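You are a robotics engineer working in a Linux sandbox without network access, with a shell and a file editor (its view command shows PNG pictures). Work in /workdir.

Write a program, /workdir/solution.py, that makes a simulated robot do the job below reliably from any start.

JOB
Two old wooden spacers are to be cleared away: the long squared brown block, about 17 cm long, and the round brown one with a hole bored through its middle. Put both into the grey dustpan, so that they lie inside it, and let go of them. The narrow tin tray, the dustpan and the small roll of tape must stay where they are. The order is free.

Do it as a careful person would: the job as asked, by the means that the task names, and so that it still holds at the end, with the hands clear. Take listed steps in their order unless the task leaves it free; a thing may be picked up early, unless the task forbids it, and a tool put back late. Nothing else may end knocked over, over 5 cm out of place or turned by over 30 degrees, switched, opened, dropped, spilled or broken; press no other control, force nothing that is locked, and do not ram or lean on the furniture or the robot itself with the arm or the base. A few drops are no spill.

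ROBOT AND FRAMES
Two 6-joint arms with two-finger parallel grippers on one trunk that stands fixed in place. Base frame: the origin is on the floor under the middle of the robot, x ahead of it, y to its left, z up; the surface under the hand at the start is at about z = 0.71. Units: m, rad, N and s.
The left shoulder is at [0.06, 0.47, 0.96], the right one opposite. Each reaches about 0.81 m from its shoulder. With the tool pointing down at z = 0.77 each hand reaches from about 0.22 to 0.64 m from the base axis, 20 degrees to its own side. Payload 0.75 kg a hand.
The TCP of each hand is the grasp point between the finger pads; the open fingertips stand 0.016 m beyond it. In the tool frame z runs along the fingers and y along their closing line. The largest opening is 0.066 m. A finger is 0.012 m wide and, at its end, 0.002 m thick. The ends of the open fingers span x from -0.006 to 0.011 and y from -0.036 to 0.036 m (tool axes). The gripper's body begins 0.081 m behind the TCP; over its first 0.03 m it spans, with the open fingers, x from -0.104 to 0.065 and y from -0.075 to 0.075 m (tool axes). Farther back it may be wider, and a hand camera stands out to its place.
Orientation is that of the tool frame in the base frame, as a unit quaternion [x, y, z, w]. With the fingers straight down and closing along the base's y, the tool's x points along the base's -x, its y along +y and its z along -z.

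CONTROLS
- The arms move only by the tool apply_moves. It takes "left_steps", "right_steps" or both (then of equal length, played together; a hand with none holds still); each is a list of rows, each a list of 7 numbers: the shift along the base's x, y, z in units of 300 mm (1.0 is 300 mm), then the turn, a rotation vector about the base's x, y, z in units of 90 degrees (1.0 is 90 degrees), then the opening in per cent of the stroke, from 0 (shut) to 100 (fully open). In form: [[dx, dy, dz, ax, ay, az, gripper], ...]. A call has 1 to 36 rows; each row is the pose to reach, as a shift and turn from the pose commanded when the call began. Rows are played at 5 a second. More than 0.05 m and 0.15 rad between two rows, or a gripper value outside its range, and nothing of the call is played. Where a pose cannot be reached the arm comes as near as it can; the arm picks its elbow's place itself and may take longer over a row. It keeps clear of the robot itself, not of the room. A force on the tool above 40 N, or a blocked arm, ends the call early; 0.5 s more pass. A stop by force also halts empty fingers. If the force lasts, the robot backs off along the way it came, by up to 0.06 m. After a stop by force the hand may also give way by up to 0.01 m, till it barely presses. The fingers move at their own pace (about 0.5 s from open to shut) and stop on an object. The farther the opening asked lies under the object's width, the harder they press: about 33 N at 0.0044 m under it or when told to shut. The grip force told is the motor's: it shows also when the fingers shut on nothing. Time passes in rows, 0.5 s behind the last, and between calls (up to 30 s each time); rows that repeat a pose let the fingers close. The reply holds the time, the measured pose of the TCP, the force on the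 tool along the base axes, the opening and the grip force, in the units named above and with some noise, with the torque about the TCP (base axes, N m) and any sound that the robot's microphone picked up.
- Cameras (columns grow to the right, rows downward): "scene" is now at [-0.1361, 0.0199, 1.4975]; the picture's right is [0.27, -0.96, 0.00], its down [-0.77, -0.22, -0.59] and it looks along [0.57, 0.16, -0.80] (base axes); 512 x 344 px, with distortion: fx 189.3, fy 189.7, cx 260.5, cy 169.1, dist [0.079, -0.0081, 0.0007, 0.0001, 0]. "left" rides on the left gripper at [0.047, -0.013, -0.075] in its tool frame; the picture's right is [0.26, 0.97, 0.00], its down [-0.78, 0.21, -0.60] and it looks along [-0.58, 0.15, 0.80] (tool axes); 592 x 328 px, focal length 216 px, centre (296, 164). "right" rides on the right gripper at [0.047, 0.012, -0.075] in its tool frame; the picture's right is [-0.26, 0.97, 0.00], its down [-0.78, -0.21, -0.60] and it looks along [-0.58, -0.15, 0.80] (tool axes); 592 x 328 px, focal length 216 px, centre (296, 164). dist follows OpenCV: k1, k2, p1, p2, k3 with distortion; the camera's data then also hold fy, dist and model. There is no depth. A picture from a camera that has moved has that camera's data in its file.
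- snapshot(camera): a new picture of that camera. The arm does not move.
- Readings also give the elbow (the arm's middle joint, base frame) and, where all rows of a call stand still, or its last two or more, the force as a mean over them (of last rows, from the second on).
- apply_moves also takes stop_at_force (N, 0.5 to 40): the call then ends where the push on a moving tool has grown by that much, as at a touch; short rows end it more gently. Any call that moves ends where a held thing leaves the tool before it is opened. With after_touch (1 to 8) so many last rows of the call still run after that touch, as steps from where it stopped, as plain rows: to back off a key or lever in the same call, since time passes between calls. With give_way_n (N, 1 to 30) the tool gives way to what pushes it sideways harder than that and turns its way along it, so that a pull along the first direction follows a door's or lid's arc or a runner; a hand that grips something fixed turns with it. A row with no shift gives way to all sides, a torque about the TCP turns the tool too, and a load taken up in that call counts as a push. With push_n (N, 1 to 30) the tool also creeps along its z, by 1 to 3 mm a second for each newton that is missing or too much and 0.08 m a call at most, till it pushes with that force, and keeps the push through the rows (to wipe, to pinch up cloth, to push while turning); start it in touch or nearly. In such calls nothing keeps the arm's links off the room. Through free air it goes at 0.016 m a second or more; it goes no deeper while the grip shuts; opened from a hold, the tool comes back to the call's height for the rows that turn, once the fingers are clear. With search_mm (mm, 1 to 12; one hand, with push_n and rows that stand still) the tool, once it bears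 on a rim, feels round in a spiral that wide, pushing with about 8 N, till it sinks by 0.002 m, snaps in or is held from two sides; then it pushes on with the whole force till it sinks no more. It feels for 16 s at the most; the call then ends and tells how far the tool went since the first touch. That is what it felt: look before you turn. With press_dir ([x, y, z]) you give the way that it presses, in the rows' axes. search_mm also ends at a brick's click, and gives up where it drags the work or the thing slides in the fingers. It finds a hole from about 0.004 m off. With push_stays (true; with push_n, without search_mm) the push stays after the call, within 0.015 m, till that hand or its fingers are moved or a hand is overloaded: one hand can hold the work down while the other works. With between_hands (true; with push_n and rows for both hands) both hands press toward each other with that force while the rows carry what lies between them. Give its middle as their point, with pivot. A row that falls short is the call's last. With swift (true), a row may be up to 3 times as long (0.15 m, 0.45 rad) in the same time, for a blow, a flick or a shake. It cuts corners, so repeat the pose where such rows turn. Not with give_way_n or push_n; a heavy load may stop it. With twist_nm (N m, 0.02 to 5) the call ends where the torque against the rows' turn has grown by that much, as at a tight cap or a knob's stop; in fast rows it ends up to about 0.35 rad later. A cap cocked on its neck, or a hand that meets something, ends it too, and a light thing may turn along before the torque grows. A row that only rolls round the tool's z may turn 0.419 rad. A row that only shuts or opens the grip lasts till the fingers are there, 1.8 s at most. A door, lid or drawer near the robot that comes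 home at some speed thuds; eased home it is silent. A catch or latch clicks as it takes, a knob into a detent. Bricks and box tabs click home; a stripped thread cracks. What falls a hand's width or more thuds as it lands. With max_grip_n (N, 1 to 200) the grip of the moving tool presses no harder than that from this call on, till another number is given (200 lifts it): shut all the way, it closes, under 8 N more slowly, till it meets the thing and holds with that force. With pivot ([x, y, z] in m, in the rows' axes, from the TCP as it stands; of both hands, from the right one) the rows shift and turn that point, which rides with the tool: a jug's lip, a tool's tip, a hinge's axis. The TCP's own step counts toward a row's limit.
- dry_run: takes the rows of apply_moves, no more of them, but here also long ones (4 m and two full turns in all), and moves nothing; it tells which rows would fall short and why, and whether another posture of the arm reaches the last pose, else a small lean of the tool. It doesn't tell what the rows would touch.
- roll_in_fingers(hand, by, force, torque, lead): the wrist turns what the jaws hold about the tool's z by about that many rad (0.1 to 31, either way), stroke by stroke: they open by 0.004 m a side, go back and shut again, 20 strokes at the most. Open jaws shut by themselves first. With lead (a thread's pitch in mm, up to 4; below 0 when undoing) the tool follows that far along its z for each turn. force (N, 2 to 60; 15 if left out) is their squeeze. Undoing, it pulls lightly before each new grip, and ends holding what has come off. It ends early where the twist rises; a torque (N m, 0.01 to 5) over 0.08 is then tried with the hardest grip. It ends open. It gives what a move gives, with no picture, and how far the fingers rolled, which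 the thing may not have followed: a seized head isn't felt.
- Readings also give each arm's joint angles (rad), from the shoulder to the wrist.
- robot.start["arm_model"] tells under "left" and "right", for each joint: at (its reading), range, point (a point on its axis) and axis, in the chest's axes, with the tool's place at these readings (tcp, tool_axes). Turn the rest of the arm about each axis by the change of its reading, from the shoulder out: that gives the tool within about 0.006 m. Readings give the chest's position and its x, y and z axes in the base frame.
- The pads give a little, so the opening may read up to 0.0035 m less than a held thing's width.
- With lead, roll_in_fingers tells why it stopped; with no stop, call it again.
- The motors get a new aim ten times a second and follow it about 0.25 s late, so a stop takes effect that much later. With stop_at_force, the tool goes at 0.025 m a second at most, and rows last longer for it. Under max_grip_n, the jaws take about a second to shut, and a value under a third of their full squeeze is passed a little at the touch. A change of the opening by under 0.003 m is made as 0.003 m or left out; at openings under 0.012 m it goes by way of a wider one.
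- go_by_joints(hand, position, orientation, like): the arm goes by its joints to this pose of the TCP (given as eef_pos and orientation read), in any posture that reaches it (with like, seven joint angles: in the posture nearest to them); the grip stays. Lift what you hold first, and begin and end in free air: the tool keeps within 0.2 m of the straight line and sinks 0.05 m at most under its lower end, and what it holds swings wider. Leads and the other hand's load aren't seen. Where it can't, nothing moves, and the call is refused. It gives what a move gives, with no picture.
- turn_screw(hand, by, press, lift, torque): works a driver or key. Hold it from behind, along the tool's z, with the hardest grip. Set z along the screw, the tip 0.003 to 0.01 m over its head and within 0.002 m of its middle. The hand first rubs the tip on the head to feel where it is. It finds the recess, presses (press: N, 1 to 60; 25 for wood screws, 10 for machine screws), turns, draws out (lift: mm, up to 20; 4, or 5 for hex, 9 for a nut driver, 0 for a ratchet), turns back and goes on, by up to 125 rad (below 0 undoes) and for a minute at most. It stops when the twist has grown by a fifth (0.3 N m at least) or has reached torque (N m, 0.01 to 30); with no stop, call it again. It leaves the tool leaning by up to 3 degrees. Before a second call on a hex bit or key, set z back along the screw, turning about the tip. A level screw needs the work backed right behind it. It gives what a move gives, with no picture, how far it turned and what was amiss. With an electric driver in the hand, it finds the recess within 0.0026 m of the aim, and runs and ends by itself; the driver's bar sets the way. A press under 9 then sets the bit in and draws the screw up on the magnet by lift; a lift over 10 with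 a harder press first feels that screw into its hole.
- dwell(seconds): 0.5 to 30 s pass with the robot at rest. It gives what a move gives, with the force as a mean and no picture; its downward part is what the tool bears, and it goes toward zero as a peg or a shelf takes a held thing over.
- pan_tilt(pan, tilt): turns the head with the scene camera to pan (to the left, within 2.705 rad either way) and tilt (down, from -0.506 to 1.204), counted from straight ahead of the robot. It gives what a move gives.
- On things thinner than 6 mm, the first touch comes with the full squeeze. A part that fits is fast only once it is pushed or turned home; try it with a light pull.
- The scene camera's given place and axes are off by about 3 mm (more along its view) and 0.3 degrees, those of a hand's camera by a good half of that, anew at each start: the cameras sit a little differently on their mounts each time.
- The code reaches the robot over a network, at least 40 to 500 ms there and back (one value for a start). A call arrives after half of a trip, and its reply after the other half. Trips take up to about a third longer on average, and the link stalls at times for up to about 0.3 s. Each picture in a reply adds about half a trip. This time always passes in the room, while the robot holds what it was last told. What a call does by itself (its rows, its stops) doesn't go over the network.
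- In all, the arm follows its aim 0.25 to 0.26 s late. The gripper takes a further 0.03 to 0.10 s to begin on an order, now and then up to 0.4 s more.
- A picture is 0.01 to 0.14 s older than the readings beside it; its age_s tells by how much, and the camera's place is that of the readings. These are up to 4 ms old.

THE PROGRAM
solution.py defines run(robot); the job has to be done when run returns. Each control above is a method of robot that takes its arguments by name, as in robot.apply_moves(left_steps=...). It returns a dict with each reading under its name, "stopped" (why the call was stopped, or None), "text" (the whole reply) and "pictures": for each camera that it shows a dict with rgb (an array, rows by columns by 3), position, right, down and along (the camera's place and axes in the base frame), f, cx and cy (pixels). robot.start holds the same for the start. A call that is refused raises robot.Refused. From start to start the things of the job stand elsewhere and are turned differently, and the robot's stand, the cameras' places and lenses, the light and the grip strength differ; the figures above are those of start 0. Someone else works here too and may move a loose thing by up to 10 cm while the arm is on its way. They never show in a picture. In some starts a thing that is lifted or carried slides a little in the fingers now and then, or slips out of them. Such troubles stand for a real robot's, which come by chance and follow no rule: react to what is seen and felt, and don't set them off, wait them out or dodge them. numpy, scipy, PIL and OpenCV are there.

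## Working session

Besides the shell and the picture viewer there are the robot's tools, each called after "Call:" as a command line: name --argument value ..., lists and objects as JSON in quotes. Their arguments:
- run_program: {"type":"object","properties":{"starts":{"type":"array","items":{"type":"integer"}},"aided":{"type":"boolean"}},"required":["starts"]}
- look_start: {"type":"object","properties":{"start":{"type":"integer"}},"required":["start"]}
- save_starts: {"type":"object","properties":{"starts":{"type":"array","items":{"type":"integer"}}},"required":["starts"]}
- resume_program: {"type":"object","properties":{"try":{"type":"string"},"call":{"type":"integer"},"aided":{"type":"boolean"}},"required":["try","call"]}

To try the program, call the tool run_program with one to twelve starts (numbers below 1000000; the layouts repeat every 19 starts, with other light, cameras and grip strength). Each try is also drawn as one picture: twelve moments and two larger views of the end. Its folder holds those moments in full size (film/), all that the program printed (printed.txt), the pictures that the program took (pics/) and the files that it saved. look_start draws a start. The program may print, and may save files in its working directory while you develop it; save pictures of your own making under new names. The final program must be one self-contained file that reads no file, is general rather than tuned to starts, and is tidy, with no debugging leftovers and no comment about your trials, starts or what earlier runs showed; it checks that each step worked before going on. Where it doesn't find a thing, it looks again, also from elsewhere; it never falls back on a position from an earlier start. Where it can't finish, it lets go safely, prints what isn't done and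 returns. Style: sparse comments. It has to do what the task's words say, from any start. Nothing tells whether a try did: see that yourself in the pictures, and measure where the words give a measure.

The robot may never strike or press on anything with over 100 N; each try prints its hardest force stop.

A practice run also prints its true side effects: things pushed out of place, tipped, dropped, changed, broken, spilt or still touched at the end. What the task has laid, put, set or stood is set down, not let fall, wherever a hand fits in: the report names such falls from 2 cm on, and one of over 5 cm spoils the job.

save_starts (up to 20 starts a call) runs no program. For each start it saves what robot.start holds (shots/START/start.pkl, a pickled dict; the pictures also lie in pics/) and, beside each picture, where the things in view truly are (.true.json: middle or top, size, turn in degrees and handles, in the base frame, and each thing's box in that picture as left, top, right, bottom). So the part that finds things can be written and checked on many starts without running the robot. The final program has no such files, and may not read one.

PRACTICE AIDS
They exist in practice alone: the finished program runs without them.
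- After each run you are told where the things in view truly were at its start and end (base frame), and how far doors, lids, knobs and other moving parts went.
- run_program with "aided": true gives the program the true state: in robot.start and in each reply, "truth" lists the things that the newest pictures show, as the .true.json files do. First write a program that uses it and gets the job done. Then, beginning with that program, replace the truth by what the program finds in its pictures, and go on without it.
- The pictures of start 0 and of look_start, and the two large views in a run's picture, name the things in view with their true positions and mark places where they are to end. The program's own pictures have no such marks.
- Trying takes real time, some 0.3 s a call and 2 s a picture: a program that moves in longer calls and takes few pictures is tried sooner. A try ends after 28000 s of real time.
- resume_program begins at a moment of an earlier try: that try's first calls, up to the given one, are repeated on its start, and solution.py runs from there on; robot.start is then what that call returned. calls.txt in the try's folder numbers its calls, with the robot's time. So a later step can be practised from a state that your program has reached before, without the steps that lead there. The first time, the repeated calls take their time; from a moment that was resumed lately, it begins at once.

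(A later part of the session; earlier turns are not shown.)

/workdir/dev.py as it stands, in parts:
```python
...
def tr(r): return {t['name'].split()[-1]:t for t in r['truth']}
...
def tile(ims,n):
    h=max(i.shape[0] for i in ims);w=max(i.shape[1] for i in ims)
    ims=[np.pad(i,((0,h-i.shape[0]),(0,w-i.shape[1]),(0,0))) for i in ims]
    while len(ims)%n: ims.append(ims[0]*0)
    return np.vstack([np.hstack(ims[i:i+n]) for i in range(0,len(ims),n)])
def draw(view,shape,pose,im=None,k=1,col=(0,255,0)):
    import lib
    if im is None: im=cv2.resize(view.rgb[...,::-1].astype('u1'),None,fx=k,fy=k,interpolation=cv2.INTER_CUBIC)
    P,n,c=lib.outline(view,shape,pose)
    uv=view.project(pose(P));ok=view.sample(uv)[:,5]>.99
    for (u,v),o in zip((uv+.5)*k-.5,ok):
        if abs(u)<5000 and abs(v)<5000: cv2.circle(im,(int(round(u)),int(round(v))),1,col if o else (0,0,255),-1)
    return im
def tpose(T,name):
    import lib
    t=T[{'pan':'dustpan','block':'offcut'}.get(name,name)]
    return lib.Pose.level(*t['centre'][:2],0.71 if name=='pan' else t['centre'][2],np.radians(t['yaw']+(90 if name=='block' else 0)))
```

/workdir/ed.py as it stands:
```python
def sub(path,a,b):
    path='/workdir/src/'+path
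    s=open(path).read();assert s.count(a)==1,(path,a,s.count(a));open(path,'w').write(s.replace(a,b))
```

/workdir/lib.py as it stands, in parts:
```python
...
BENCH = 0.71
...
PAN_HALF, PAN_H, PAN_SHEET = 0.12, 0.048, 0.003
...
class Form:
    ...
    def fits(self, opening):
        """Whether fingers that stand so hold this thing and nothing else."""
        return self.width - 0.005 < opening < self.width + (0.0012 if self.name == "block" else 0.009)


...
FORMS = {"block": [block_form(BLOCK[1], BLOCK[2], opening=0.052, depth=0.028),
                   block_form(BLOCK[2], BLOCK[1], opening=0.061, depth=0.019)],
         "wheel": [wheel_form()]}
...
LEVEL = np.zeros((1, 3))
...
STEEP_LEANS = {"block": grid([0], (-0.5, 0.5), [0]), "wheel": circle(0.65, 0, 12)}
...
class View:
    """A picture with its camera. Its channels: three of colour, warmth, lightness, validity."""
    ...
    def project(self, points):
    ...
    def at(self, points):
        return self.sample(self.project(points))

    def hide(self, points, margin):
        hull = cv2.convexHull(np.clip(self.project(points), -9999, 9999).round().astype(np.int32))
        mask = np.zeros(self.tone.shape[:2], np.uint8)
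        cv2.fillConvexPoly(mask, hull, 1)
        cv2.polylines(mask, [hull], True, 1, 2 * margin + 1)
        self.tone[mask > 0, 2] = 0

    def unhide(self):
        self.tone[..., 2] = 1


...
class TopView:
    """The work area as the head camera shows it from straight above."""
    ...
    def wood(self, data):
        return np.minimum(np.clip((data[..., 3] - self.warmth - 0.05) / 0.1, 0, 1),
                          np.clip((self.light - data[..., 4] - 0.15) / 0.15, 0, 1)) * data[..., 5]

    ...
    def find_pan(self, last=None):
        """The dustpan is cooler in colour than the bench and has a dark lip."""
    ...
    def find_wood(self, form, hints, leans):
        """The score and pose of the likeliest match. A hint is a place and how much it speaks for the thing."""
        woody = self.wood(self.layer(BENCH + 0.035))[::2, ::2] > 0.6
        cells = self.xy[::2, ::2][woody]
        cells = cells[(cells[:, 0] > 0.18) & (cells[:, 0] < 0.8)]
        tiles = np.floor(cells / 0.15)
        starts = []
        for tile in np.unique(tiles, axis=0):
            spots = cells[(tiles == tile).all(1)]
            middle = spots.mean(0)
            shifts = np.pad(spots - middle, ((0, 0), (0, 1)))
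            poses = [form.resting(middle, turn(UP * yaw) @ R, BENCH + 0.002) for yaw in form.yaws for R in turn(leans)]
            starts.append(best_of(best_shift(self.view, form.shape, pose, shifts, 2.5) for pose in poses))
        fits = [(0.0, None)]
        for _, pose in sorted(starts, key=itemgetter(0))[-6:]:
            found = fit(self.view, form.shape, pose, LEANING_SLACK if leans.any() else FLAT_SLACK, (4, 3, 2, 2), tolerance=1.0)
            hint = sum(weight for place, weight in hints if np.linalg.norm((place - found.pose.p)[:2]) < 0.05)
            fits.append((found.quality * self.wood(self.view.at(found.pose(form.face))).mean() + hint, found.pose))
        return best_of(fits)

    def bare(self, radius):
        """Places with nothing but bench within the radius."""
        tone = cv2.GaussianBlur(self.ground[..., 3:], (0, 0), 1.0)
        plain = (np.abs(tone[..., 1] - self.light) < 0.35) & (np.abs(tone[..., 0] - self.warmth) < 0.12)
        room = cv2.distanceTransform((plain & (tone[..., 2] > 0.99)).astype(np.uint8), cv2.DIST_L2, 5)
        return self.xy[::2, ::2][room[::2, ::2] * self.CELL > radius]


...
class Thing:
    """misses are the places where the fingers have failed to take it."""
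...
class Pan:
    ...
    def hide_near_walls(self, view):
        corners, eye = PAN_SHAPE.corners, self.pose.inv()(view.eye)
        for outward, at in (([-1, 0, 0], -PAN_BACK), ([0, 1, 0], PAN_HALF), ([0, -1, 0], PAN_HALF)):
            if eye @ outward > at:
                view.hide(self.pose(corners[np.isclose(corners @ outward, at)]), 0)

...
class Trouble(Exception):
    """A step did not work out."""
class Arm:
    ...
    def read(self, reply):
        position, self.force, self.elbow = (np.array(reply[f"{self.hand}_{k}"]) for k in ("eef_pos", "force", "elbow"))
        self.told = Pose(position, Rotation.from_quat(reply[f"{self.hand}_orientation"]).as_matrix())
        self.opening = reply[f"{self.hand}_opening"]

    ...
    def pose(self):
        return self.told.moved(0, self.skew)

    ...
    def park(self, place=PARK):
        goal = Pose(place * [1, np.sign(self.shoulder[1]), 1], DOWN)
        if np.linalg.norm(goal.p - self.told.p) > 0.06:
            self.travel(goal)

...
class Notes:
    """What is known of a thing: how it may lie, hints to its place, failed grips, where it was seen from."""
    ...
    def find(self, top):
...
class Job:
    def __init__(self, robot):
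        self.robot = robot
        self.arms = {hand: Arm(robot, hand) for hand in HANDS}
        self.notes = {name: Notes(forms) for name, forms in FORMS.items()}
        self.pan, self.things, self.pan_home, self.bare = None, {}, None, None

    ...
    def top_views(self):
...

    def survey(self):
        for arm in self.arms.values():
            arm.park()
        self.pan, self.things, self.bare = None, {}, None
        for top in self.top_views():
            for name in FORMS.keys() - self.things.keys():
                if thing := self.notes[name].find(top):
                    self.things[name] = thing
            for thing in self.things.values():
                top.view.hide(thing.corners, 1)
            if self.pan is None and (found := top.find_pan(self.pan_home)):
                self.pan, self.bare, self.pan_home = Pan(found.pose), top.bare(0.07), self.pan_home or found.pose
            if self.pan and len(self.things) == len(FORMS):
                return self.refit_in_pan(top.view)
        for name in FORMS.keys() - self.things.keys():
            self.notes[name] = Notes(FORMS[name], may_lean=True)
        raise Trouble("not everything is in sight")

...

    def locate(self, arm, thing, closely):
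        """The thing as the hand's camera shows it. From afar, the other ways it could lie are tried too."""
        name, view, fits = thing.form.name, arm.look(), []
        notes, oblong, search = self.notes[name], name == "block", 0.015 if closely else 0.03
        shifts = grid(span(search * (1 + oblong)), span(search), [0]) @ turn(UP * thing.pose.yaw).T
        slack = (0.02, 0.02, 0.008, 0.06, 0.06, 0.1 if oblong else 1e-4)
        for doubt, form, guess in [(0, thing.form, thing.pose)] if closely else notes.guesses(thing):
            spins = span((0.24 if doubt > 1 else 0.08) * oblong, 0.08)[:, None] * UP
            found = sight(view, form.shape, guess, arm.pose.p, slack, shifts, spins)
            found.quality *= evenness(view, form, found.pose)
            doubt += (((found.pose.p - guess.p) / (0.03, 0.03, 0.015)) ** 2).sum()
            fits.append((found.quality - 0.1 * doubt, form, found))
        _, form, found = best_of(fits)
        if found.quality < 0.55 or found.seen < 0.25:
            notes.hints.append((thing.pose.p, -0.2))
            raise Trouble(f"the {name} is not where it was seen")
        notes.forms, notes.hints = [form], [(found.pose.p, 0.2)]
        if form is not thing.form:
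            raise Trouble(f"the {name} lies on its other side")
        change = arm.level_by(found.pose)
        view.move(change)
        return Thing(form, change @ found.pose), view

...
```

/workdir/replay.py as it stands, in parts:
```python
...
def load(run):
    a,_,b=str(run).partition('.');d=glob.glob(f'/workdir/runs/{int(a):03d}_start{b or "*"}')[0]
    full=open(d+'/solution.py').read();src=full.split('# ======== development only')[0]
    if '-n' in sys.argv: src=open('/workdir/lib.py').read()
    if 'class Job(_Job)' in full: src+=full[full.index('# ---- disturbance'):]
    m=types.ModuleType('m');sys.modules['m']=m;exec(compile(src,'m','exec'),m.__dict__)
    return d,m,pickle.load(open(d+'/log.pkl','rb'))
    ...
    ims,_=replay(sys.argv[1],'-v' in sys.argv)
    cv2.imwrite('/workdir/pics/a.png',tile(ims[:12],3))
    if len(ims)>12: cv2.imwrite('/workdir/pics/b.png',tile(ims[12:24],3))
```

```bash
cd /workdir && export OMP_NUM_THREADS=1; python replay.py 21.119 -n -v 2>&1 | head -24; echo; python replay.py 21.123 -n -v 2>&1 | sed -n 1,60p | cut -c1-200
```

```text
#1 l park/travel at 250,520,1005 cmd -74,375,-30 got -74,376,-25 F 12,2,5 M -1.9 op 66.1 r 0.316 | 45,-163,-265 y-124 t0 
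#2 r park/travel at 248,-521,1010 cmd -29,-441,-76 got -31,-442,-67 F 1,1,6 M 0.9 op 66.1 r 0.317 | 202,240,-271 y-90 t0 
   #4 scene wheel 293,358,742 0 t0 q0.99 w0.043
   #4 scene block 444,-279,737 -1 t0 q0.70 w0.035
   #4 scene block 451,-279,730 -1 t0 q0.86 w0.050
   #4 scene pan 372,36 10 q0.93 s1.00
   PLAN block r c=6.1 tilt 10 off [0.009 0.   ] lean 8 reach 0.413>0.529 bend 0.5>0.8 roll 0.6>0.7 at [ 0.045 -0.069]
#5 r grasp/travel at 477,-284,865 cmd 189,242,-138 got 229,238,-145 F -19,-8,0 M 1.7 op 52.2 r 0.529 | -27,3,-126 y-90 t0 
#6 r grasp/nudge at 468,-279,836 cmd -30,6,-20 got -10,5,-29 F 4,0,5 M 2.3 op 52.2 r 0.516 | -18,-2,-98 y-90 t0 
   #7 sight block d1.0 q 1.00 seen 0.84 7,-2,-5 rot 0,-1,0 rel -15,0,-104
   #7 sight block d2.5 q 1.00 seen 0.84 7,-2,-5 rot 0,-1,0 rel -15,0,-104
   #7 sight block d0.0 q 0.93 seen 0.93 10,-7,-6 rot 0,0,0 rel -6,-7,-113
   #7 sight block d1.5 q 0.93 seen 0.93 10,-7,-6 rot 0,0,0 rel -6,-7,-113
   #7 sight block d1.5 q 0.88 seen 0.57 6,3,4 rot 0,1,3 rel -28,11,-80
#8 r let_go/set_jaws at 464,-279,802 cmd 0,0,0 got -4,0,-34 F 1,0,4 M 2.2 op 52.2 r 0.507 | -14,-2,-63 y-90 t0 
#9 r rise/nudge at 457,-279,782 cmd 13,1,43 got -7,0,-21 F 3,1,5 M 2.3 op 52.2 r 0.499 | -7,-2,-43 y-90 t0 
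Traceback (most recent call last):
  File "m", line 1101, in carry_out
  File "m", line 1026, in grasp
  File "m", line 1012, in locate
m.Trouble: the block lies on its other side

During handling of the above exception, another exception occurred:


#1 l park/travel at 250,520,1006 cmd -77,383,-50 got -77,384,-45 F 9,1,5 M -1.0 op 66.0 r 0.316 | 90,-240,-266 y-179 t0 
#2 r park/travel at 249,-521,1008 cmd -15,-402,-79 got -16,-402,-71 F 1,2,7 M 1.3 op 66.0 r 0.316 | 201,202,-269 y-90 t0 
   #4 scene block 449,-320,737 -1 t0 q0.71 w0.035
   #4 scene block 455,-321,729 -1 t0 q0.79 w0.050
   #4 scene wheel 336,277,742 0 t0 q0.99 w0.043
   #4 scene pan 489,-13 52 q0.92 s1.00
   PLAN block r c=11.6 tilt -30 off [0.002 0.   ] lean 12 reach 0.514>0.549 bend 1.4>0.3 roll 0.3>2.6 at [ 0.045 -0.074]
#5 r grasp/travel at 512,-324,855 cmd 266,200,-148 got 263,196,-153 F -23,-7,2 M 2.8 op 52.0 r 0.567 | -62,6,-116 y-90 t0 
#6 r grasp/nudge at 499,-320,829 cmd -16,4,-29 got -13,5,-27 F 5,1,6 M 2.9 op 52.0 r 0.558 | -49,1,-90 y-90 t0 
   #7 sight block d0.0 q 1.00 seen 0.72 0,6,-3 rot 0,0,-2 rel -50,6,-95
   #7 sight block d1.5 q 1.00 seen 0.72 0,6,-3 rot 0,0,-2 rel -50,6,-95
   #7 sight block d1.5 q 0.86 seen 0.70 16,-2,-14 rot -1,-3,-4 rel -51,7,-83
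   #7 sight block d1.0 q 0.88 seen 0.57 -4,17,11 rot 1,2,-3 rel -49,14,-89
   #7 sight block d2.5 q 0.88 seen 0.57 -4,17,11 rot 1,2,-3 rel -49,14,-89
   #7 sight block d2.5 q 0.85 seen 0.54 11,9,-1 rot 0,-1,0 rel -51,15,-78
   #7 sight block d2.5 q 0.86 seen 0.57 15,8,-6 rot -1,-2,-4 rel -47,14,-83
   #7 sight tray d0.0 q 0.94 seen 0.49 1,0,0 rot 0,0,0 rel 1,0,0
#8 r grasp/nudge at 480,-317,792 cmd -15,5,-20 got -19,3,-36 F 22,5,-5 M -2.9 op 52.0 r 0.541 | -30,-2,-53 y-90 t0 
#9 r grasp/nudge at 467,-316,775 cmd -10,1,-14 got -12,1,-17 F 23,6,-9 M -4.3 op 52.0 r 0.528 | -17,-3,-36 y-90 t0 
   #10 sight block d0.0 q 1.00 seen 0.74 1,-3,1 rot 0,0,-1 rel -17,-1,-40
#11 r settle/nudge at 468,-316,776 cmd 1,-3,0 got 0,0,0 F 23,7,-8 M -4.0 op 52.0 r 0.527 | -18,-3,-37 y-90 t0 
#12 r settle/nudge at 468,-319,775 cmd 0,-3,-2 got 1,-2,-1 F 21,5,-6 M -2.8 op 52.0 r 0.527 | -18,0,-36 y-90 t0 
#13 r advance/nudge at 464,-319,767 cmd -7,0,-13 got -5,0,-8 F 16,5,-5 M -2.1 op 52.0 r 0.522 | -14,0,-28 y-90 t0 
#14 r advance/nudge at 459,-319,760 cmd -8,1,-15 got -5,0,-7 F 10,3,0 M 0.5 op 52.0 r 0.517 | -9,0,-21 y-90 t0 
#15 r advance/nudge at 454,-315,752 cmd -7,1,-14 got -5,4,-8 F 5,1,5 M 2.6 op 52.0 r 0.513 | -4,-4,-13 y-90 t0 
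#16 r advance/nudge at 452,-317,746 cmd -2,-2,-6 got -2,-2,-6 F 0,0,6 M 3.1 op 51.5 r 0.513 | -2,-2,-7 y-90 t0 
#17 r take/set_jaws at 451,-317,745 cmd 0,0,0 got -1,0,-1 F 10,4,7 M 4.2 op 34.7 r 0.513 | -1,-3,-6 y-90 t0 
#18 r rise/nudge at 449,-319,831 cmd 5,1,109 got -2,-2,87 F 5,1,-11 M -5.6 op 34.7 r 0.511 | -1,-2,-6 y-90 t0 
   #19 sight block d0.0 q 1.00 seen 0.21 1,-2,-2 rot 0,-1,0 rel -3,-2,7
#20 r hover/travel at 460,-178,855 cmd 142,314,22 got 11,141,24 F -10,-4,-1 M 0.3 op 0.0 r 0.525 | 8,-34,-128 y162 t90 stopped in row 12 (right hand): the held thing left the tool; the comm
the block has slipped out
#21 r let_go/set_jaws at 460,-178,854 cmd 0,0,0 got 0,0,-1 F 6,3,1 M 0.0 op 52.0 r 0.525 | 8,-34,-128 y162 t90 
#22 r park/travel at 254,-518,1008 cmd -210,-342,145 got -206,-340,154 F 12,-2,3 M -2.4 op 52.0 r 0.321 | 214,306,-281 y162 t90 
   #24 scene block 452,-209,737 175 t0 q0.44 w0.035
   #24 scene block 432,-201,775 170 t18 q0.85 w0.035
   #24 scene block 466,-213,729 171 t0 q1.00 w0.050
   #24 scene block 466,-207,768 167 t27 q0.90 w0.050
   #24 scene wheel 336,277,742 0 t0 q0.99 w0.043
   #24 scene pan 489,-13 52 q0.92 s1.00
   PLAN block r c=13.2 tilt 30 off [0.006 0.   ] lean 12 reach 0.416>0.555 bend 0.5>0.4 roll 1.7>-0.5 at [ 0.045 -0.069]
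#25 r grasp/travel at 254,-518,1008 cmd 154,313,-154 got 0,0,0 F 9,-1,0 M -2.4 op 52.0 r 0.321 | 214,306,-281 y162 t90 
Traceback (most recent call last):
  File "m", line 1101, in carry_out
  File "m", line 1024, in grasp
  File "m", line 766, in travel
  File "/workdir/replay.py", line 67, in play2
    try: return play(s,poses,*a,**k)
                ~~~~^^^^^^^^^^^^^^^^
  File "m", line 735, in play
  File "/workdir/replay.py", line 28, in call
    assert n==name,(s.i,n,name)
           ^^^^^^^
AssertionError: (25, 'pan_tilt', 'apply_moves')

During handling of the above exception, another exception occurred:

Traceback (most recent call last):
  File "/workdir/replay.py", line 67, in play2
    try: return play(s,poses,*a,**k)
                ~~~~^^^^^^^^^^^^^^^^
```

```bash
cd /workdir && cat > t11.py <<'EOF'
import sys,glob,pickle,numpy as np
from lib import *
from dev import tr
from multiprocessing import Pool
def one(d):
    start,log=pickle.load(open(d+'/log.pkl','rb'));out=[]
    for i,(n,k,r) in enumerate(log):
        if n=='snapshot' and k['camera']=='scene' and log[i-1][0]=='pan_tilt' and log[i-1][1]['pan']==0 and 'truth' in r:
            T=tr(r);top=TopView(View(r['pictures']['scene']))
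            row=dict(run=d[5:],i=i+1,T=T)
            for name,key in(('wheel','wheel'),('block','offcut')):
                row[name]=[top.find_wood(f,[],L) for f in FORMS[name] for L in (LEVEL,STEEP_LEANS[name])]
            out.append(row)
    return out
ds=[d for a in sys.argv[1:] for d in sorted(glob.glob('runs/%03d_*'%int(a)))]
with Pool(2) as p: rows=sum(p.map(one,ds),[])
pickle.dump(rows,open('t11.pkl','wb'));print(len(rows))
EOF
OMP_NUM_THREADS=1 OPENBLAS_NUM_THREADS=1 python t11.py 14 15 20 21 22
```

```text
331
```

```bash
cd /workdir && cat > t12.py <<'EOF'
import pickle,numpy as np
from lib import *
rows=pickle.load(open('t11.pkl','rb'))
up,fl,wl=[],[],[]
for r in rows:
    t=r['T'].get('offcut');s=[x[0] for x in r['block']]
    if t:
        z=t['centre'][2]
        if t['tilt']<4 and z<0.745: up.append(s)
        elif t['tilt']>86 and z<0.736: fl.append(s)
        else: print(r['run'],r['i'],'block odd',t['tilt'],round(z,3),np.round(s,2))
    t=r['T'].get('wheel');s=[x[0] for x in r['wheel']]
    if t:
        if t['tilt']<4 or t['tilt']>176: wl.append(s)
        else: print(r['run'],r['i'],'wheel odd',t['tilt'],round(t['centre'][2],3),np.round(s,2))
up,fl,wl=map(np.array,(up,fl,wl));P=[0,1,5,25,50,75,95,99,100]
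np.set_printoptions(precision=2,suppress=True)
print('upright',len(up),'score',np.percentile(up[:,0],P),'\n flat-up',np.percentile(up[:,2]-up[:,0],P),'\n lean-up',np.percentile(up[:,1]-up[:,0],P),'\n flatlean-up',np.percentile(up[:,3]-up[:,0],P))
print('flat',len(fl),'score',np.percentile(fl[:,2],P),'\n flat-up',np.percentile(fl[:,2]-fl[:,0],P),'\n uplean-flat',np.percentile(fl[:,1]-fl[:,2],P),'\n flatlean-flat',np.percentile(fl[:,3]-fl[:,2],P))
print('wheel',len(wl),'score',np.percentile(wl[:,0],P),'\n lean-level',np.percentile(wl[:,1]-wl[:,0],P))
EOF
python t12.py
```

```text
014_start9 105 wheel odd 10 0.75 [0.83 0.63]
022_start0 128 wheel odd 11 0.751 [0.87 0.77]
022_start10 79 wheel odd 4 0.744 [0.9  0.67]
022_start11 171 wheel odd 90 0.776 [0.51 0.67]
022_start11 187 wheel odd 90 0.776 [0.48 0.66]
022_start11 203 wheel odd 90 0.776 [0.51 0.68]
022_start11 215 wheel odd 90 0.776 [0.51 0.68]
022_start11 231 wheel odd 90 0.776 [0.52 0.69]
022_start11 247 wheel odd 90 0.776 [0.56 0.66]
022_start2 127 block odd 178 0.74 [0.91 0.89 0.38 0.6 ]
022_start2 145 block odd 178 0.74 [0.92 0.89 0.43 0.63]
022_start2 176 block odd 178 0.74 [0.92 0.89 0.46 0.67]
022_start3 109 wheel odd 18 0.757 [0.53 0.71]
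022_start5 129 wheel odd 38 0.77 [0.63 0.95]
022_start5 137 wheel odd 38 0.77 [0.6  0.95]
022_start5 153 wheel odd 38 0.77 [0.62 0.95]
022_start5 169 wheel odd 38 0.77 [0.58 0.94]
022_start5 185 wheel odd 38 0.77 [0.65 0.94]
022_start5 193 wheel odd 38 0.77 [0.59 0.95]
022_start5 209 wheel odd 38 0.77 [0.62 0.95]
022_start5 225 wheel odd 38 0.77 [0.64 0.95]
022_start6 95 wheel odd 41 0.771 [0.26 0.75]
022_start6 111 wheel odd 41 0.771 [0.28 0.74]
022_start6 127 wheel odd 41 0.771 [0.25 0.75]
022_start6 143 wheel odd 41 0.771 [0.28 0.74]
022_start6 159 wheel odd 41 0.771 [0.29 0.75]
022_start6 175 wheel odd 41 0.771 [0.27 0.74]
022_start6 191 wheel odd 41 0.771 [0.29 0.74]
022_start6 207 wheel odd 41 0.771 [0.26 0.76]
022_start6 223 wheel odd 41 0.771 [0.28 0.76]
022_start7 28 block odd 90 0.767 [0.65 0.76 0.95 0.82]
022_start7 47 block odd 90 0.767 [0.53 0.81 0.94 0.84]
022_start7 59 block odd 90 0.767 [0.51 0.77 0.93 0.87]
022_start7 72 block odd 90 0.767 [0.5  0.77 0.93 0.85]
022_start7 85 block odd 90 0.767 [0.51 0.82 0.93 0.84]
022_start7 98 block odd 90 0.767 [0.44 0.76 0.94 0.86]
022_start7 107 block odd 90 0.767 [0.46 0.8  0.94 0.86]
022_start7 119 block odd 90 0.767 [0.52 0.81 0.93 0.87]
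022_start7 132 block odd 90 0.767 [0.45 0.77 0.95 0.85]
022_start7 144 block odd 90 0.767 [0.44 0.78 0.95 0.85]
022_start7 157 block odd 90 0.767 [0.52 0.78 0.93 0.88]
022_start7 166 block odd 90 0.767 [0.47 0.79 0.95 0.86]
022_start8 26 block odd 14 0.789 [0.82 0.96 0.84 0.96]
022_start9 30 block odd 90 0.763 [0.37 0.87 0.49 1.  ]
upright 231 score [0.32 0.37 0.59 0.78 0.87 0.94 0.99 1.   1.  ] 
 flat-up [-0.54 -0.53 -0.5  -0.31 -0.19 -0.02  0.08  0.17  0.22] 
 lean-up [-0.43 -0.39 -0.29 -0.09 -0.03  0.04  0.19  0.32  0.41] 
 flatlean-up [-0.63 -0.59 -0.46 -0.34 -0.21 -0.03  0.09  0.15  0.21]
flat 82 score [0.43 0.49 0.53 0.83 0.89 0.97 0.99 1.   1.  ] 
 flat-up [-0.53 -0.5  -0.21  0.03  0.27  0.37  0.56  0.58  0.59] 
 uplean-flat [-0.39 -0.36 -0.26 -0.13 -0.09 -0.01  0.29  0.47  0.5 ] 
 flatlean-flat [-0.3  -0.28 -0.17 -0.09 -0.04  0.07  0.16  0.19  0.21]
wheel 303 score [0.49 0.71 0.78 0.98 1.   1.   1.   1.   1.  ] 
 lean-level [-0.43 -0.41 -0.37 -0.31 -0.25 -0.22 -0.18 -0.13 -0.06]
```

```bash
cd /workdir && cat > t13.py <<'EOF'
import pickle,numpy as np,cv2
from lib import *
from dev import draw,tile
rows=pickle.load(open('t11.pkl','rb'));ims=[];seen=set()
for r in rows:
    t=r['T'].get('offcut');s=[x[0] for x in r['block']]
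    if not t: continue
    z=t['centre'][2]
    k=0 if t['tilt']<4 and z<.745 else 2 if t['tilt']>86 and z<.736 else None
    if k is None: continue
    if s[k]<0.6 or max(s[1],s[3])-s[k]>0.17 or (k==0 and s[2]-s[0]>0.1) or (k==2 and s[2]-s[0]<0):
        print(r['run'],r['i'],'k',k,np.round(s,2),[np.round(1000*(x[1].p-t['centre'])).astype(int).tolist() for x in r['block']],np.round(t['centre'],3))
        if r['run'] in seen: continue
        seen.add(r['run'])
        _,log=pickle.load(open('runs/'+r['run']+'/log.pkl','rb'));v=View(log[r['i']-1][2]['pictures']['scene'])
        im=draw(v,FORMS['block'][k//2].shape,r['block'][k][1],None,4);u,w=(4*v.project(np.array(t['centre']))).astype(int)
        im=np.ascontiguousarray(im[max(w-120,0):w+120,max(u-130,0):u+130]);cv2.putText(im,'%s#%d'%(r['run'],r['i']),(3,14),0,.5,(0,255,255),1);ims.append(im)
cv2.imwrite('pics/a.png',tile(ims[:20],5))
EOF
python t13.py
```

```text
014_start18 38 k 0 [0.79 0.98 0.44 0.39] [[-2, -2, -3], [-14, 0, 35], [-256, -665, -10], [-33, 10, 28]] [ 0.461 -0.137  0.74 ]
014_start18 88 k 0 [0.79 0.98 0.44 0.53] [[-2, -2, -3], [-13, 0, 35], [-256, -665, -10], [-274, -665, 28]] [ 0.461 -0.136  0.74 ]
014_start26 40 k 0 [0.59 1.   0.42 0.69] [[38, -6, -3], [-10, -3, 35], [23, -9, -11], [-6, -5, 28]] [ 0.561 -0.069  0.74 ]
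014_start26 70 k 0 [0.58 0.98 0.6  0.67] [[-31, 57, -3], [-11, -3, 35], [8, 59, -10], [-31, 91, 28]] [ 0.562 -0.069  0.74 ]
014_start28 120 k 0 [0.54 0.53 0.57 0.54] [[14, 7, -3], [-17, 12, 35], [24, 9, -11], [-106, 70, 28]] [ 0.579 -0.012  0.74 ]
014_start35 4 k 0 [0.72 0.94 0.93 0.6 ] [[-10, 12, -2], [-41, 28, 36], [3, 11, -10], [-54, 22, 29]] [ 0.5   -0.296  0.739]
015_start101 4 k 0 [0.71 0.84 0.85 0.87] [[-8, 0, -2], [-47, 18, 36], [0, 2, -9], [-53, 16, 29]] [ 0.5   -0.273  0.739]
015_start102 71 k 0 [0.43 0.77 0.41 0.5 ] [[13, -641, -3], [-16, 2, 35], [24, -645, -10], [184, -535, 28]] [ 0.561 -0.067  0.74 ]
015_start104 4 k 0 [0.71 0.92 0.79 0.91] [[7, -2, -2], [-27, 16, 36], [12, -4, -9], [-17, 12, 29]] [ 0.45  -0.319  0.739]
015_start108 104 k 0 [0.53 0.62 0.69 0.53] [[-1, 4, -3], [-48, -7, 35], [5, 3, -11], [-32, -2, 28]] [ 0.506 -0.164  0.74 ]
015_start108 187 k 0 [0.6  0.57 0.66 0.69] [[-1, 4, -3], [-33, 12, 35], [5, 3, -11], [-32, -2, 28]] [ 0.506 -0.165  0.74 ]
015_start111 4 k 0 [0.75 0.96 0.79 0.85] [[-11, 4, -2], [-47, 21, 36], [-3, 1, -10], [-56, 19, 29]] [ 0.5   -0.296  0.739]
020_start10 43 k 2 [0.86 0.91 0.83 0.68] [[3, -3, 4], [-23, -4, 42], [8, -3, -4], [-18, -5, 35]] [ 0.382 -0.005  0.733]
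020_start10 76 k 2 [0.87 0.82 0.84 0.69] [[2, -2, 4], [-23, -4, 42], [8, -1, -4], [-17, -5, 35]] [ 0.385 -0.005  0.733]
020_start12 18 k 0 [0.74 0.84 0.9  0.8 ] [[18, -10, -2], [-29, 8, 36], [20, -15, -10], [14, 5, 29]] [ 0.343 -0.382  0.739]
020_start9 2 k 2 [0.8  0.9  0.63 0.79] [[-2, -7, 6], [-23, 8, 44], [2, -10, -2], [-10, 5, 37]] [ 0.461 -0.309  0.731]
020_start9 11 k 2 [0.8  0.89 0.59 0.79] [[-2, -7, 6], [-35, 8, 44], [1, -8, -2], [-24, 4, 37]] [ 0.461 -0.309  0.731]
021_start113 36 k 0 [0.79 1.   0.37 0.45] [[1, 6, -3], [-11, 9, 35], [-260, -658, -10], [-15, 6, 28]] [ 0.465 -0.135  0.74 ]
021_start113 69 k 0 [0.78 0.97 0.44 0.57] [[0, 7, -3], [-13, 9, 35], [162, -610, -10], [-280, -660, 28]] [ 0.466 -0.135  0.74 ]
021_start119 4 k 0 [0.7  0.94 0.86 0.76] [[-6, 2, -2], [-39, 19, 36], [1, 2, -9], [-11, 16, 29]] [ 0.45  -0.281  0.739]
021_start119 68 k 0 [0.81 0.99 0.44 0.58] [[-1, 0, -3], [-13, 6, 35], [10, 0, -11], [-48, 101, 28]] [ 0.437 -0.024  0.74 ]
021_start121 39 k 0 [0.72 0.97 0.46 0.45] [[0, 1, -3], [-20, 7, 35], [14, -629, -10], [-19, 3, 28]] [ 0.562 -0.075  0.74 ]
021_start121 51 k 0 [0.76 0.94 0.49 0.58] [[-3, 0, -3], [-21, 7, 35], [16, -632, -10], [166, -516, 28]] [ 0.562 -0.075  0.74 ]
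021_start121 82 k 0 [0.64 0.87 0.62 0.64] [[-5, 68, -3], [-2, 6, 35], [8, 5, -11], [-33, 71, 28]] [ 0.563 -0.072  0.74 ]
021_start122 4 k 0 [0.69 0.86 0.78 0.77] [[0, 6, -2], [-8, 25, 36], [11, 3, -10], [-7, 22, 29]] [ 0.396 -0.37   0.739]
021_start123 138 k 2 [0.82 0.75 0.72 0.8 ] [[-1, 2, 4], [-29, 8, 42], [13, 7, -4], [-1, 27, 35]] [ 0.579 -0.01   0.733]
021_start123 156 k 2 [0.8  0.75 0.74 0.81] [[-1, 2, 4], [-29, 8, 42], [13, 7, -4], [-1, 27, 35]] [ 0.579 -0.01   0.733]
021_start123 168 k 2 [0.8  0.76 0.72 0.7 ] [[0, 2, 4], [-29, 8, 42], [14, 8, -4], [-17, 11, 35]] [ 0.579 -0.01   0.733]
021_start123 200 k 2 [0.61 0.55 0.59 0.65] [[3, 2, 4], [-21, 10, 42], [15, 6, -4], [-23, -1, 35]] [ 0.582 -0.013  0.733]
022_start11 62 k 0 [0.43 0.56 0.46 0.44] [[94, -239, -2], [-66, 604, 36], [15, -6, -10], [-63, 604, 29]] [ 0.483 -0.46   0.739]
022_start11 171 k 0 [0.4  0.43 0.44 0.47] [[118, -540, -3], [76, -457, 35], [116, -548, -11], [205, 23, 28]] [ 0.469 -0.144  0.74 ]
022_start11 187 k 0 [0.39 0.43 0.42 0.42] [[109, -548, -3], [188, 20, 35], [115, -546, -11], [206, 24, 28]] [ 0.469 -0.144  0.74 ]
022_start11 203 k 0 [0.41 0.41 0.45 0.38] [[109, -549, -3], [187, 19, 35], [116, -547, -11], [207, 25, 28]] [ 0.469 -0.144  0.74 ]
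022_start11 215 k 0 [0.37 0.28 0.4  0.34] [[112, -587, -3], [-11, 927, 35], [119, -597, -10], [277, 614, 28]] [ 0.469 -0.144  0.74 ]
022_start11 231 k 0 [0.34 0.26 0.43 0.41] [[110, -553, -3], [-11, 927, 35], [14, -1, -10], [206, 24, 28]] [ 0.469 -0.144  0.74 ]
022_start11 247 k 0 [0.32 0.43 0.52 0.4 ] [[109, -555, -3], [76, -456, 35], [10, -1, -11], [206, 25, 28]] [ 0.469 -0.144  0.74 ]
022_start2 27 k 2 [0.99 0.81 0.52 0.64] [[1, 3, 2], [-17, 8, 40], [7, 0, -6], [-9, 6, 33]] [ 0.406 -0.226  0.735]
022_start2 58 k 2 [1.   0.97 0.53 0.62] [[1, 4, 2], [-9, 6, 40], [6, 1, -6], [-31, 20, 33]] [ 0.356 -0.238  0.735]
022_start2 77 k 2 [1.   0.96 0.5  0.69] [[1, 3, 2], [-9, 5, 40], [6, 1, -6], [-14, 9, 33]] [ 0.359 -0.236  0.735]
022_start2 95 k 2 [0.96 0.93 0.43 0.55] [[2, 3, 2], [-4, 5, 40], [6, 1, -6], [-46, 25, 33]] [ 0.361 -0.241  0.735]
022_start3 109 k 2 [0.69 0.73 0.68 0.66] [[-2, -6, 4], [-29, -2, 42], [3, -6, -4], [-26, -9, 35]] [ 0.423 -0.062  0.733]
022_start5 4 k 0 [0.71 0.81 0.85 0.52] [[-5, 2, -2], [-9, 16, 36], [3, -2, -10], [-5, 9, 29]] [ 0.45  -0.281  0.739]
022_start5 12 k 0 [0.7  0.85 0.84 0.77] [[-5, 2, -2], [-41, 17, 36], [3, -2, -10], [302, -317, 29]] [ 0.45  -0.281  0.739]
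022_start9 62 k 2 [0.82 0.56 0.72 0.69] [[-2, -2, 4], [-28, 6, 42], [10, 2, -4], [-6, 25, 35]] [ 0.577 -0.016  0.733]
022_start9 84 k 2 [0.81 0.61 0.7  0.63] [[-2, -2, 4], [-27, 6, 42], [11, 3, -4], [-23, 2, 35]] [ 0.577 -0.016  0.733]
022_start9 117 k 2 [0.42 0.37 0.52 0.64] [[10, 5, 4], [161, -803, 42], [14, 0, -4], [180, -642, 35]] [ 0.574 -0.013  0.733]
```

View /workdir/pics/a.png

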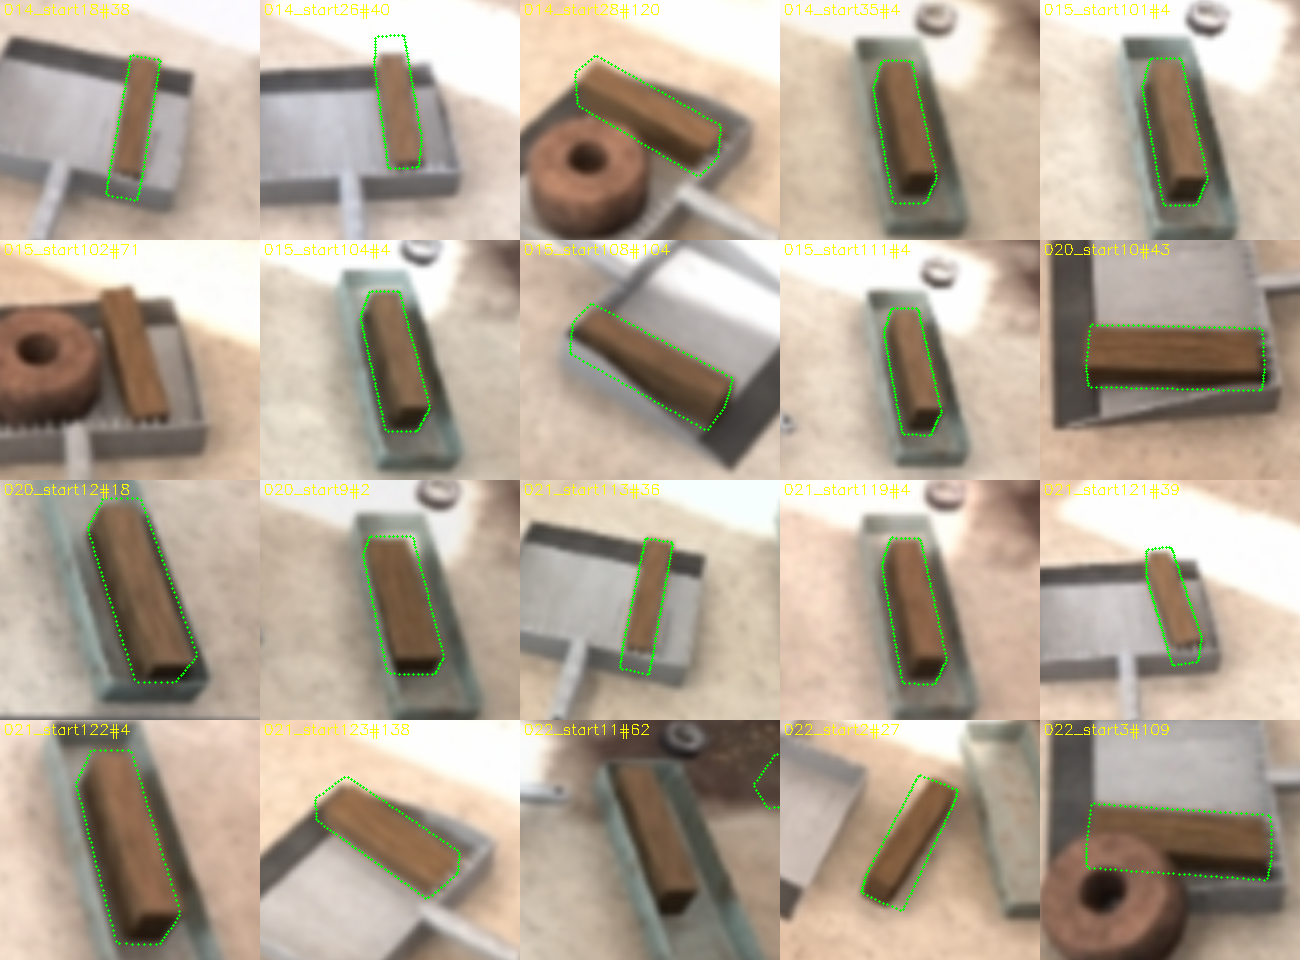

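```bash
cd /workdir && cat > e1.py <<'EOF'
from ed import sub
s=open('src/f_job.py').read()
a=s.index('    def survey(');b=s.index('    def locate(')
s=s[:a]+'''    def find_things(self, top):
        """Looks for what is still missing, leaving out the parts of the picture that hide things."""
        if self.pan:
            self.pan.hide_near_walls(top.view)
        for name in ("wheel", "block"):
            if thing := self.things.get(name) or self.notes[name].find(top):
                self.things[name] = thing
                top.view.hide(thing.corners, 0)
        top.view.unhide()
        for thing in self.things.values():
            top.view.hide(thing.corners, 1)

    def survey(self):
        for arm in self.arms.values():
            arm.park()
        self.things, pan = {}, None
        for top in self.top_views():
            self.find_things(top)
            if pan is None and (pan := top.find_pan(self.pan and self.pan.pose)):
                self.pan, self.bare = Pan(pan.pose), top.bare(0.07)
            if pan and len(self.things) == len(FORMS):
                return
        for name in FORMS.keys() - self.things.keys():
            self.notes[name] = Notes(FORMS[name], may_lean=True)
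        raise Trouble("not everything is in sight")

'''+s[b:]
open('src/f_job.py','w').write(s)
sub('f_job.py','self.pan, self.things, self.pan_home, self.bare = None, {}, None, None','self.pan, self.things, self.bare = None, {}, None')
sub('f_job.py','{name: Notes(forms) for','{name: Notes(forms[:1]) for')
sub('b_vision.py','''R, BENCH + 0.002) for yaw''','''R, BENCH + PAN_SHEET) for yaw''')
sub('b_vision.py','''            fits.append((found.quality * self.wood(self.view.at(found.pose(form.face))).mean() + hint, found.pose))
''','''            face = self.view.at(found.pose(form.face))
            woodiness = self.wood(face).sum() / max(face[:, 5].sum(), 0.7 * len(face))
            fits.append((found.quality * min(found.seen / 0.6, 1) * woodiness + hint, found.pose))
''')
EOF
python e1.py && sh build.sh && cat > t11.py <<'EOF'
import sys,glob,pickle,numpy as np
from lib import *
from dev import tr,tpose
from multiprocessing import Pool
def one(d):
    start,log=pickle.load(open(d+'/log.pkl','rb'));out=[];pan=None
    for i,(n,k,r) in enumerate(log):
        if n=='snapshot' and k['camera']=='scene' and log[i-1][0]=='pan_tilt' and log[i-1][1]['pan']==0 and 'truth' in r:
            T=tr(r);top=TopView(View(r['pictures']['scene']))
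            row=dict(run=d[5:],i=i+1,T=T)
            if pan: pan.hide_near_walls(top.view)
            th=[]
            for name,key in(('wheel','wheel'),('block','offcut')):
                row[name]=[top.find_wood(f,[],L) for f in FORMS[name] for L in (LEVEL,STEEP_LEANS[name])]
                k=np.argmax([x[0]-0.2*(j%2) for j,x in enumerate(row[name])])
                if row[name][k][0]>.45: th.append(Thing(FORMS[name][k//2],row[name][k][1]));top.view.hide(th[-1].corners,0)
            row['false_block']=[top.find_wood(f,[],LEVEL)[0] for f in FORMS['block']]
            row['false_wheel']=[top.find_wood(f,[],LEVEL)[0] for f in FORMS['wheel']]
            top.view.unhide()
            for t in th: top.view.hide(t.corners,1)
            f=top.find_pan(pan and pan.pose)
            if f: pan=Pan(f.pose)
            row['pan']=f
            out.append(row)
    return out
ds=[d for a in sys.argv[1:] for d in sorted(glob.glob('runs/%03d_*'%int(a)))]
with Pool(2) as p: rows=sum(p.map(one,ds),[])
pickle.dump(rows,open('t11.pkl','wb'));print(len(rows))
EOF
cp t11.pkl t11_old.pkl; OMP_NUM_THREADS=1 OPENBLAS_NUM_THREADS=1 python t11.py 14 15 20 21 22 && python t12.py | tail -12
```

```text
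331
022_start8 26 block odd 14 0.789 [0.73 0.99 0.79 0.92]
022_start9 30 block odd 90 0.763 [0.37 0.87 0.53 1.  ]
upright 231 score [0.41 0.47 0.66 0.84 0.92 0.98 1.   1.   1.  ] 
 flat-up [-0.63 -0.57 -0.49 -0.28 -0.14 -0.03  0.09  0.17  0.2 ] 
 lean-up [-0.62 -0.44 -0.28 -0.13 -0.07 -0.01  0.13  0.19  0.24] 
 flatlean-up [-0.61 -0.58 -0.52 -0.32 -0.19 -0.09  0.09  0.16  0.2 ]
flat 82 score [0.42 0.49 0.56 0.85 0.96 0.99 1.   1.   1.  ] 
 flat-up [-0.51 -0.49 -0.24  0.04  0.24  0.44  0.52  0.54  0.55] 
 uplean-flat [-0.46 -0.3  -0.25 -0.16 -0.1  -0.05  0.3   0.47  0.51] 
 flatlean-flat [-0.26 -0.25 -0.19 -0.11 -0.08 -0.03  0.12  0.19  0.24]
wheel 303 score [0.48 0.71 0.78 0.98 1.   1.   1.   1.   1.  ] 
 lean-level [-0.42 -0.41 -0.37 -0.31 -0.27 -0.22 -0.18 -0.16 -0.05]
```

```bash
cd /workdir && cat > t14.py <<'EOF'
import pickle,numpy as np
from lib import *
from dev import tpose
np.set_printoptions(precision=2,suppress=True,linewidth=200);P=[0,1,5,25,50,75,95,99,100]
for fn in('t11_old.pkl','t11.pkl'):
    rows=pickle.load(open(fn,'rb'));E=[];print(fn)
    for r in rows:
        t=r['T'].get('offcut')
        if not t or r['run']=='022_start2': continue
        z=t['centre'][2];k=0 if t['tilt']<4 and z<.745 else 2 if t['tilt']>86 and z<.736 else None
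        if k is None: continue
        s,p=r['block'][k];e=np.linalg.norm((p.p-t['centre'])[:2]);E.append(e*1000)
        if (e>.016 or s<.55) and fn=='t11.pkl': print(' ',r['run'],r['i'],k,'%.2f'%s,np.round(1000*(p.p-t['centre'])),np.round([x[0] for x in r['block']],2))
    print(np.percentile(E,P))
print('false block',np.percentile([max(r['false_block']) for r in rows],P),'false wheel',np.percentile([max(r['false_wheel']) for r in rows],P))
print('pan',sum(r['pan'] is None for r in rows),np.percentile([r['pan'].quality for r in rows if r['pan']],P),np.percentile([1000*np.linalg.norm(r['pan'].pose.p-tpose(r['T'],'pan').p) for r in rows if r['pan']],P))
print('wheel err',np.percentile([1000*np.linalg.norm((r['wheel'][0][1].p-r['T']['wheel']['centre'])[:2]) for r in rows if r['T']['wheel']['tilt']<4],P))
EOF
python t14.py
```

```text
t11_old.pkl
[  0.6    0.78   1.96   3.54   6.46   8.78  17.02 563.18 641.25]
t11.pkl
  014_start35 4 0 0.71 [-11.  13.  -1.] [0.71 0.94 0.89 0.56]
  015_start103 69 0 0.61 [ 195. -799.   -2.] [0.61 0.7  0.57 0.72]
  015_start108 187 0 0.46 [-1.  5. -2.] [0.46 0.5  0.65 0.6 ]
  015_start110 117 0 0.41 [ 3. -9. -2.] [0.41 0.3  0.51 0.46]
  015_start111 72 0 0.59 [ 166. -823.   -2.] [0.59 0.52 0.59 0.47]
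  020_start12 18 0 0.76 [ 18. -10.  -1.] [0.76 0.83 0.88 0.82]
  020_start8 2 0 0.57 [ 218. -388.   -1.] [0.57 0.5  0.64 0.66]
  020_start8 67 0 0.52 [-0. -1. -2.] [0.52 0.48 0.6  0.58]
  021_start118 80 0 0.50 [ 222. -650.   -2.] [0.5  0.61 0.53 0.7 ]
  022_start11 62 0 0.43 [13. -5. -1.] [0.43 0.33 0.47 0.36]
  022_start8 82 0 0.65 [ 213. -800.   -2.] [0.65 0.64 0.63 0.73]
[  0.15   0.34   1.53   3.5    5.71   7.43  11.66 669.95 839.55]
false block [0.28 0.29 0.32 0.38 0.44 0.5  0.57 0.63 0.66] false wheel [0.07 0.09 0.11 0.15 0.2  0.26 0.35 0.38 0.39]Traceback (most recent call last):
  File "/workdir/t14.py", line 16, in <module>
    print('pan',sum(r['pan'] is None for r in rows),np.percentile([r['pan'].quality for r in rows if r['pan']],P),np.percentile([1000*np.linalg.norm(r['pan'].pose.p-tpose(r['T'],'pan').p) for r in rows if r['pan']],P))
                                                                                                                                                                     ~~~~~^^^^^^^^^^^^^^
  File "/workdir/dev.py", line 35, in tpose
    t=T[{'pan':'dustpan','block':'offcut'}.get(name,name)]
      ~^^^^^^^^^^^^^^^^^^^^^^^^^^^^^^^^^^^^^^^^^^^^^^^^^^^
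KeyError: 'dustpan'
```

```bash
cd /workdir && cat > t15.py <<'EOF'
import pickle,sys,numpy as np,cv2
from lib import *
from dev import draw,tile,tpose
rows=pickle.load(open('t11.pkl','rb'));ims=[];old=pickle.load(open('t11_old.pkl','rb'))
for a in sys.argv[1:]:
    run,i=a.split('#');k=[j for j,r in enumerate(rows) if r['run']==run and r['i']==int(i)][0];r=rows[k]
    print(a,np.round([x[0] for x in r['block']],2),np.round([x[0] for x in old[k]['block']],2),np.round(r['block'][0][1].p,2))
    _,log=pickle.load(open('runs/'+r['run']+'/log.pkl','rb'));v=View(log[r['i']-1][2]['pictures']['scene'])
    Pan(r['pan'].pose).hide_near_walls(v);v.hide(Thing(FORMS['wheel'][0],r['wheel'][0][1]).corners,0)
    t=r['T']['offcut'];P=tpose(r['T'],'block')
    im=draw(v,FORMS['block'][0].shape,P,None,5);u,w=(5*v.project(np.array(t['centre']))).astype(int)
    im=np.ascontiguousarray(im[max(w-150,0):w+150,max(u-160,0):u+160]);cv2.putText(im,a,(3,14),0,.5,(0,255,255),1);ims.append(im)
    im=draw(v,FORMS['block'][0].shape,r['block'][0][1],None,1);ims.append(cv2.resize(im,(320,215)))
cv2.imwrite('pics/a.png',tile(ims,4))
EOF
python t15.py 015_start108#187 015_start110#117 015_start103#69 015_start111#72 021_start118#80 022_start8#82
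```

```text
015_start108#187 [0.46 0.5  0.65 0.6 ] [0.6  0.57 0.66 0.69] [ 0.51 -0.16  0.74]
015_start110#117 [0.41 0.3  0.51 0.46] [0.78 0.67 0.61 0.61] [ 0.51 -0.06  0.74]
015_start103#69 [0.61 0.7  0.57 0.72] [0.86 0.8  0.58 0.75] [ 0.61 -0.75  0.74]
015_start111#72 [0.59 0.52 0.59 0.47] [0.86 0.95 0.78 0.66] [ 0.61 -0.73  0.74]
021_start118#80 [0.5  0.61 0.53 0.7 ] [0.86 0.77 0.66 0.7 ] [ 0.58 -0.71  0.74]
022_start8#82 [0.65 0.64 0.63 0.73] [0.95 0.88 0.65 0.74] [ 0.62 -0.75  0.74]
```

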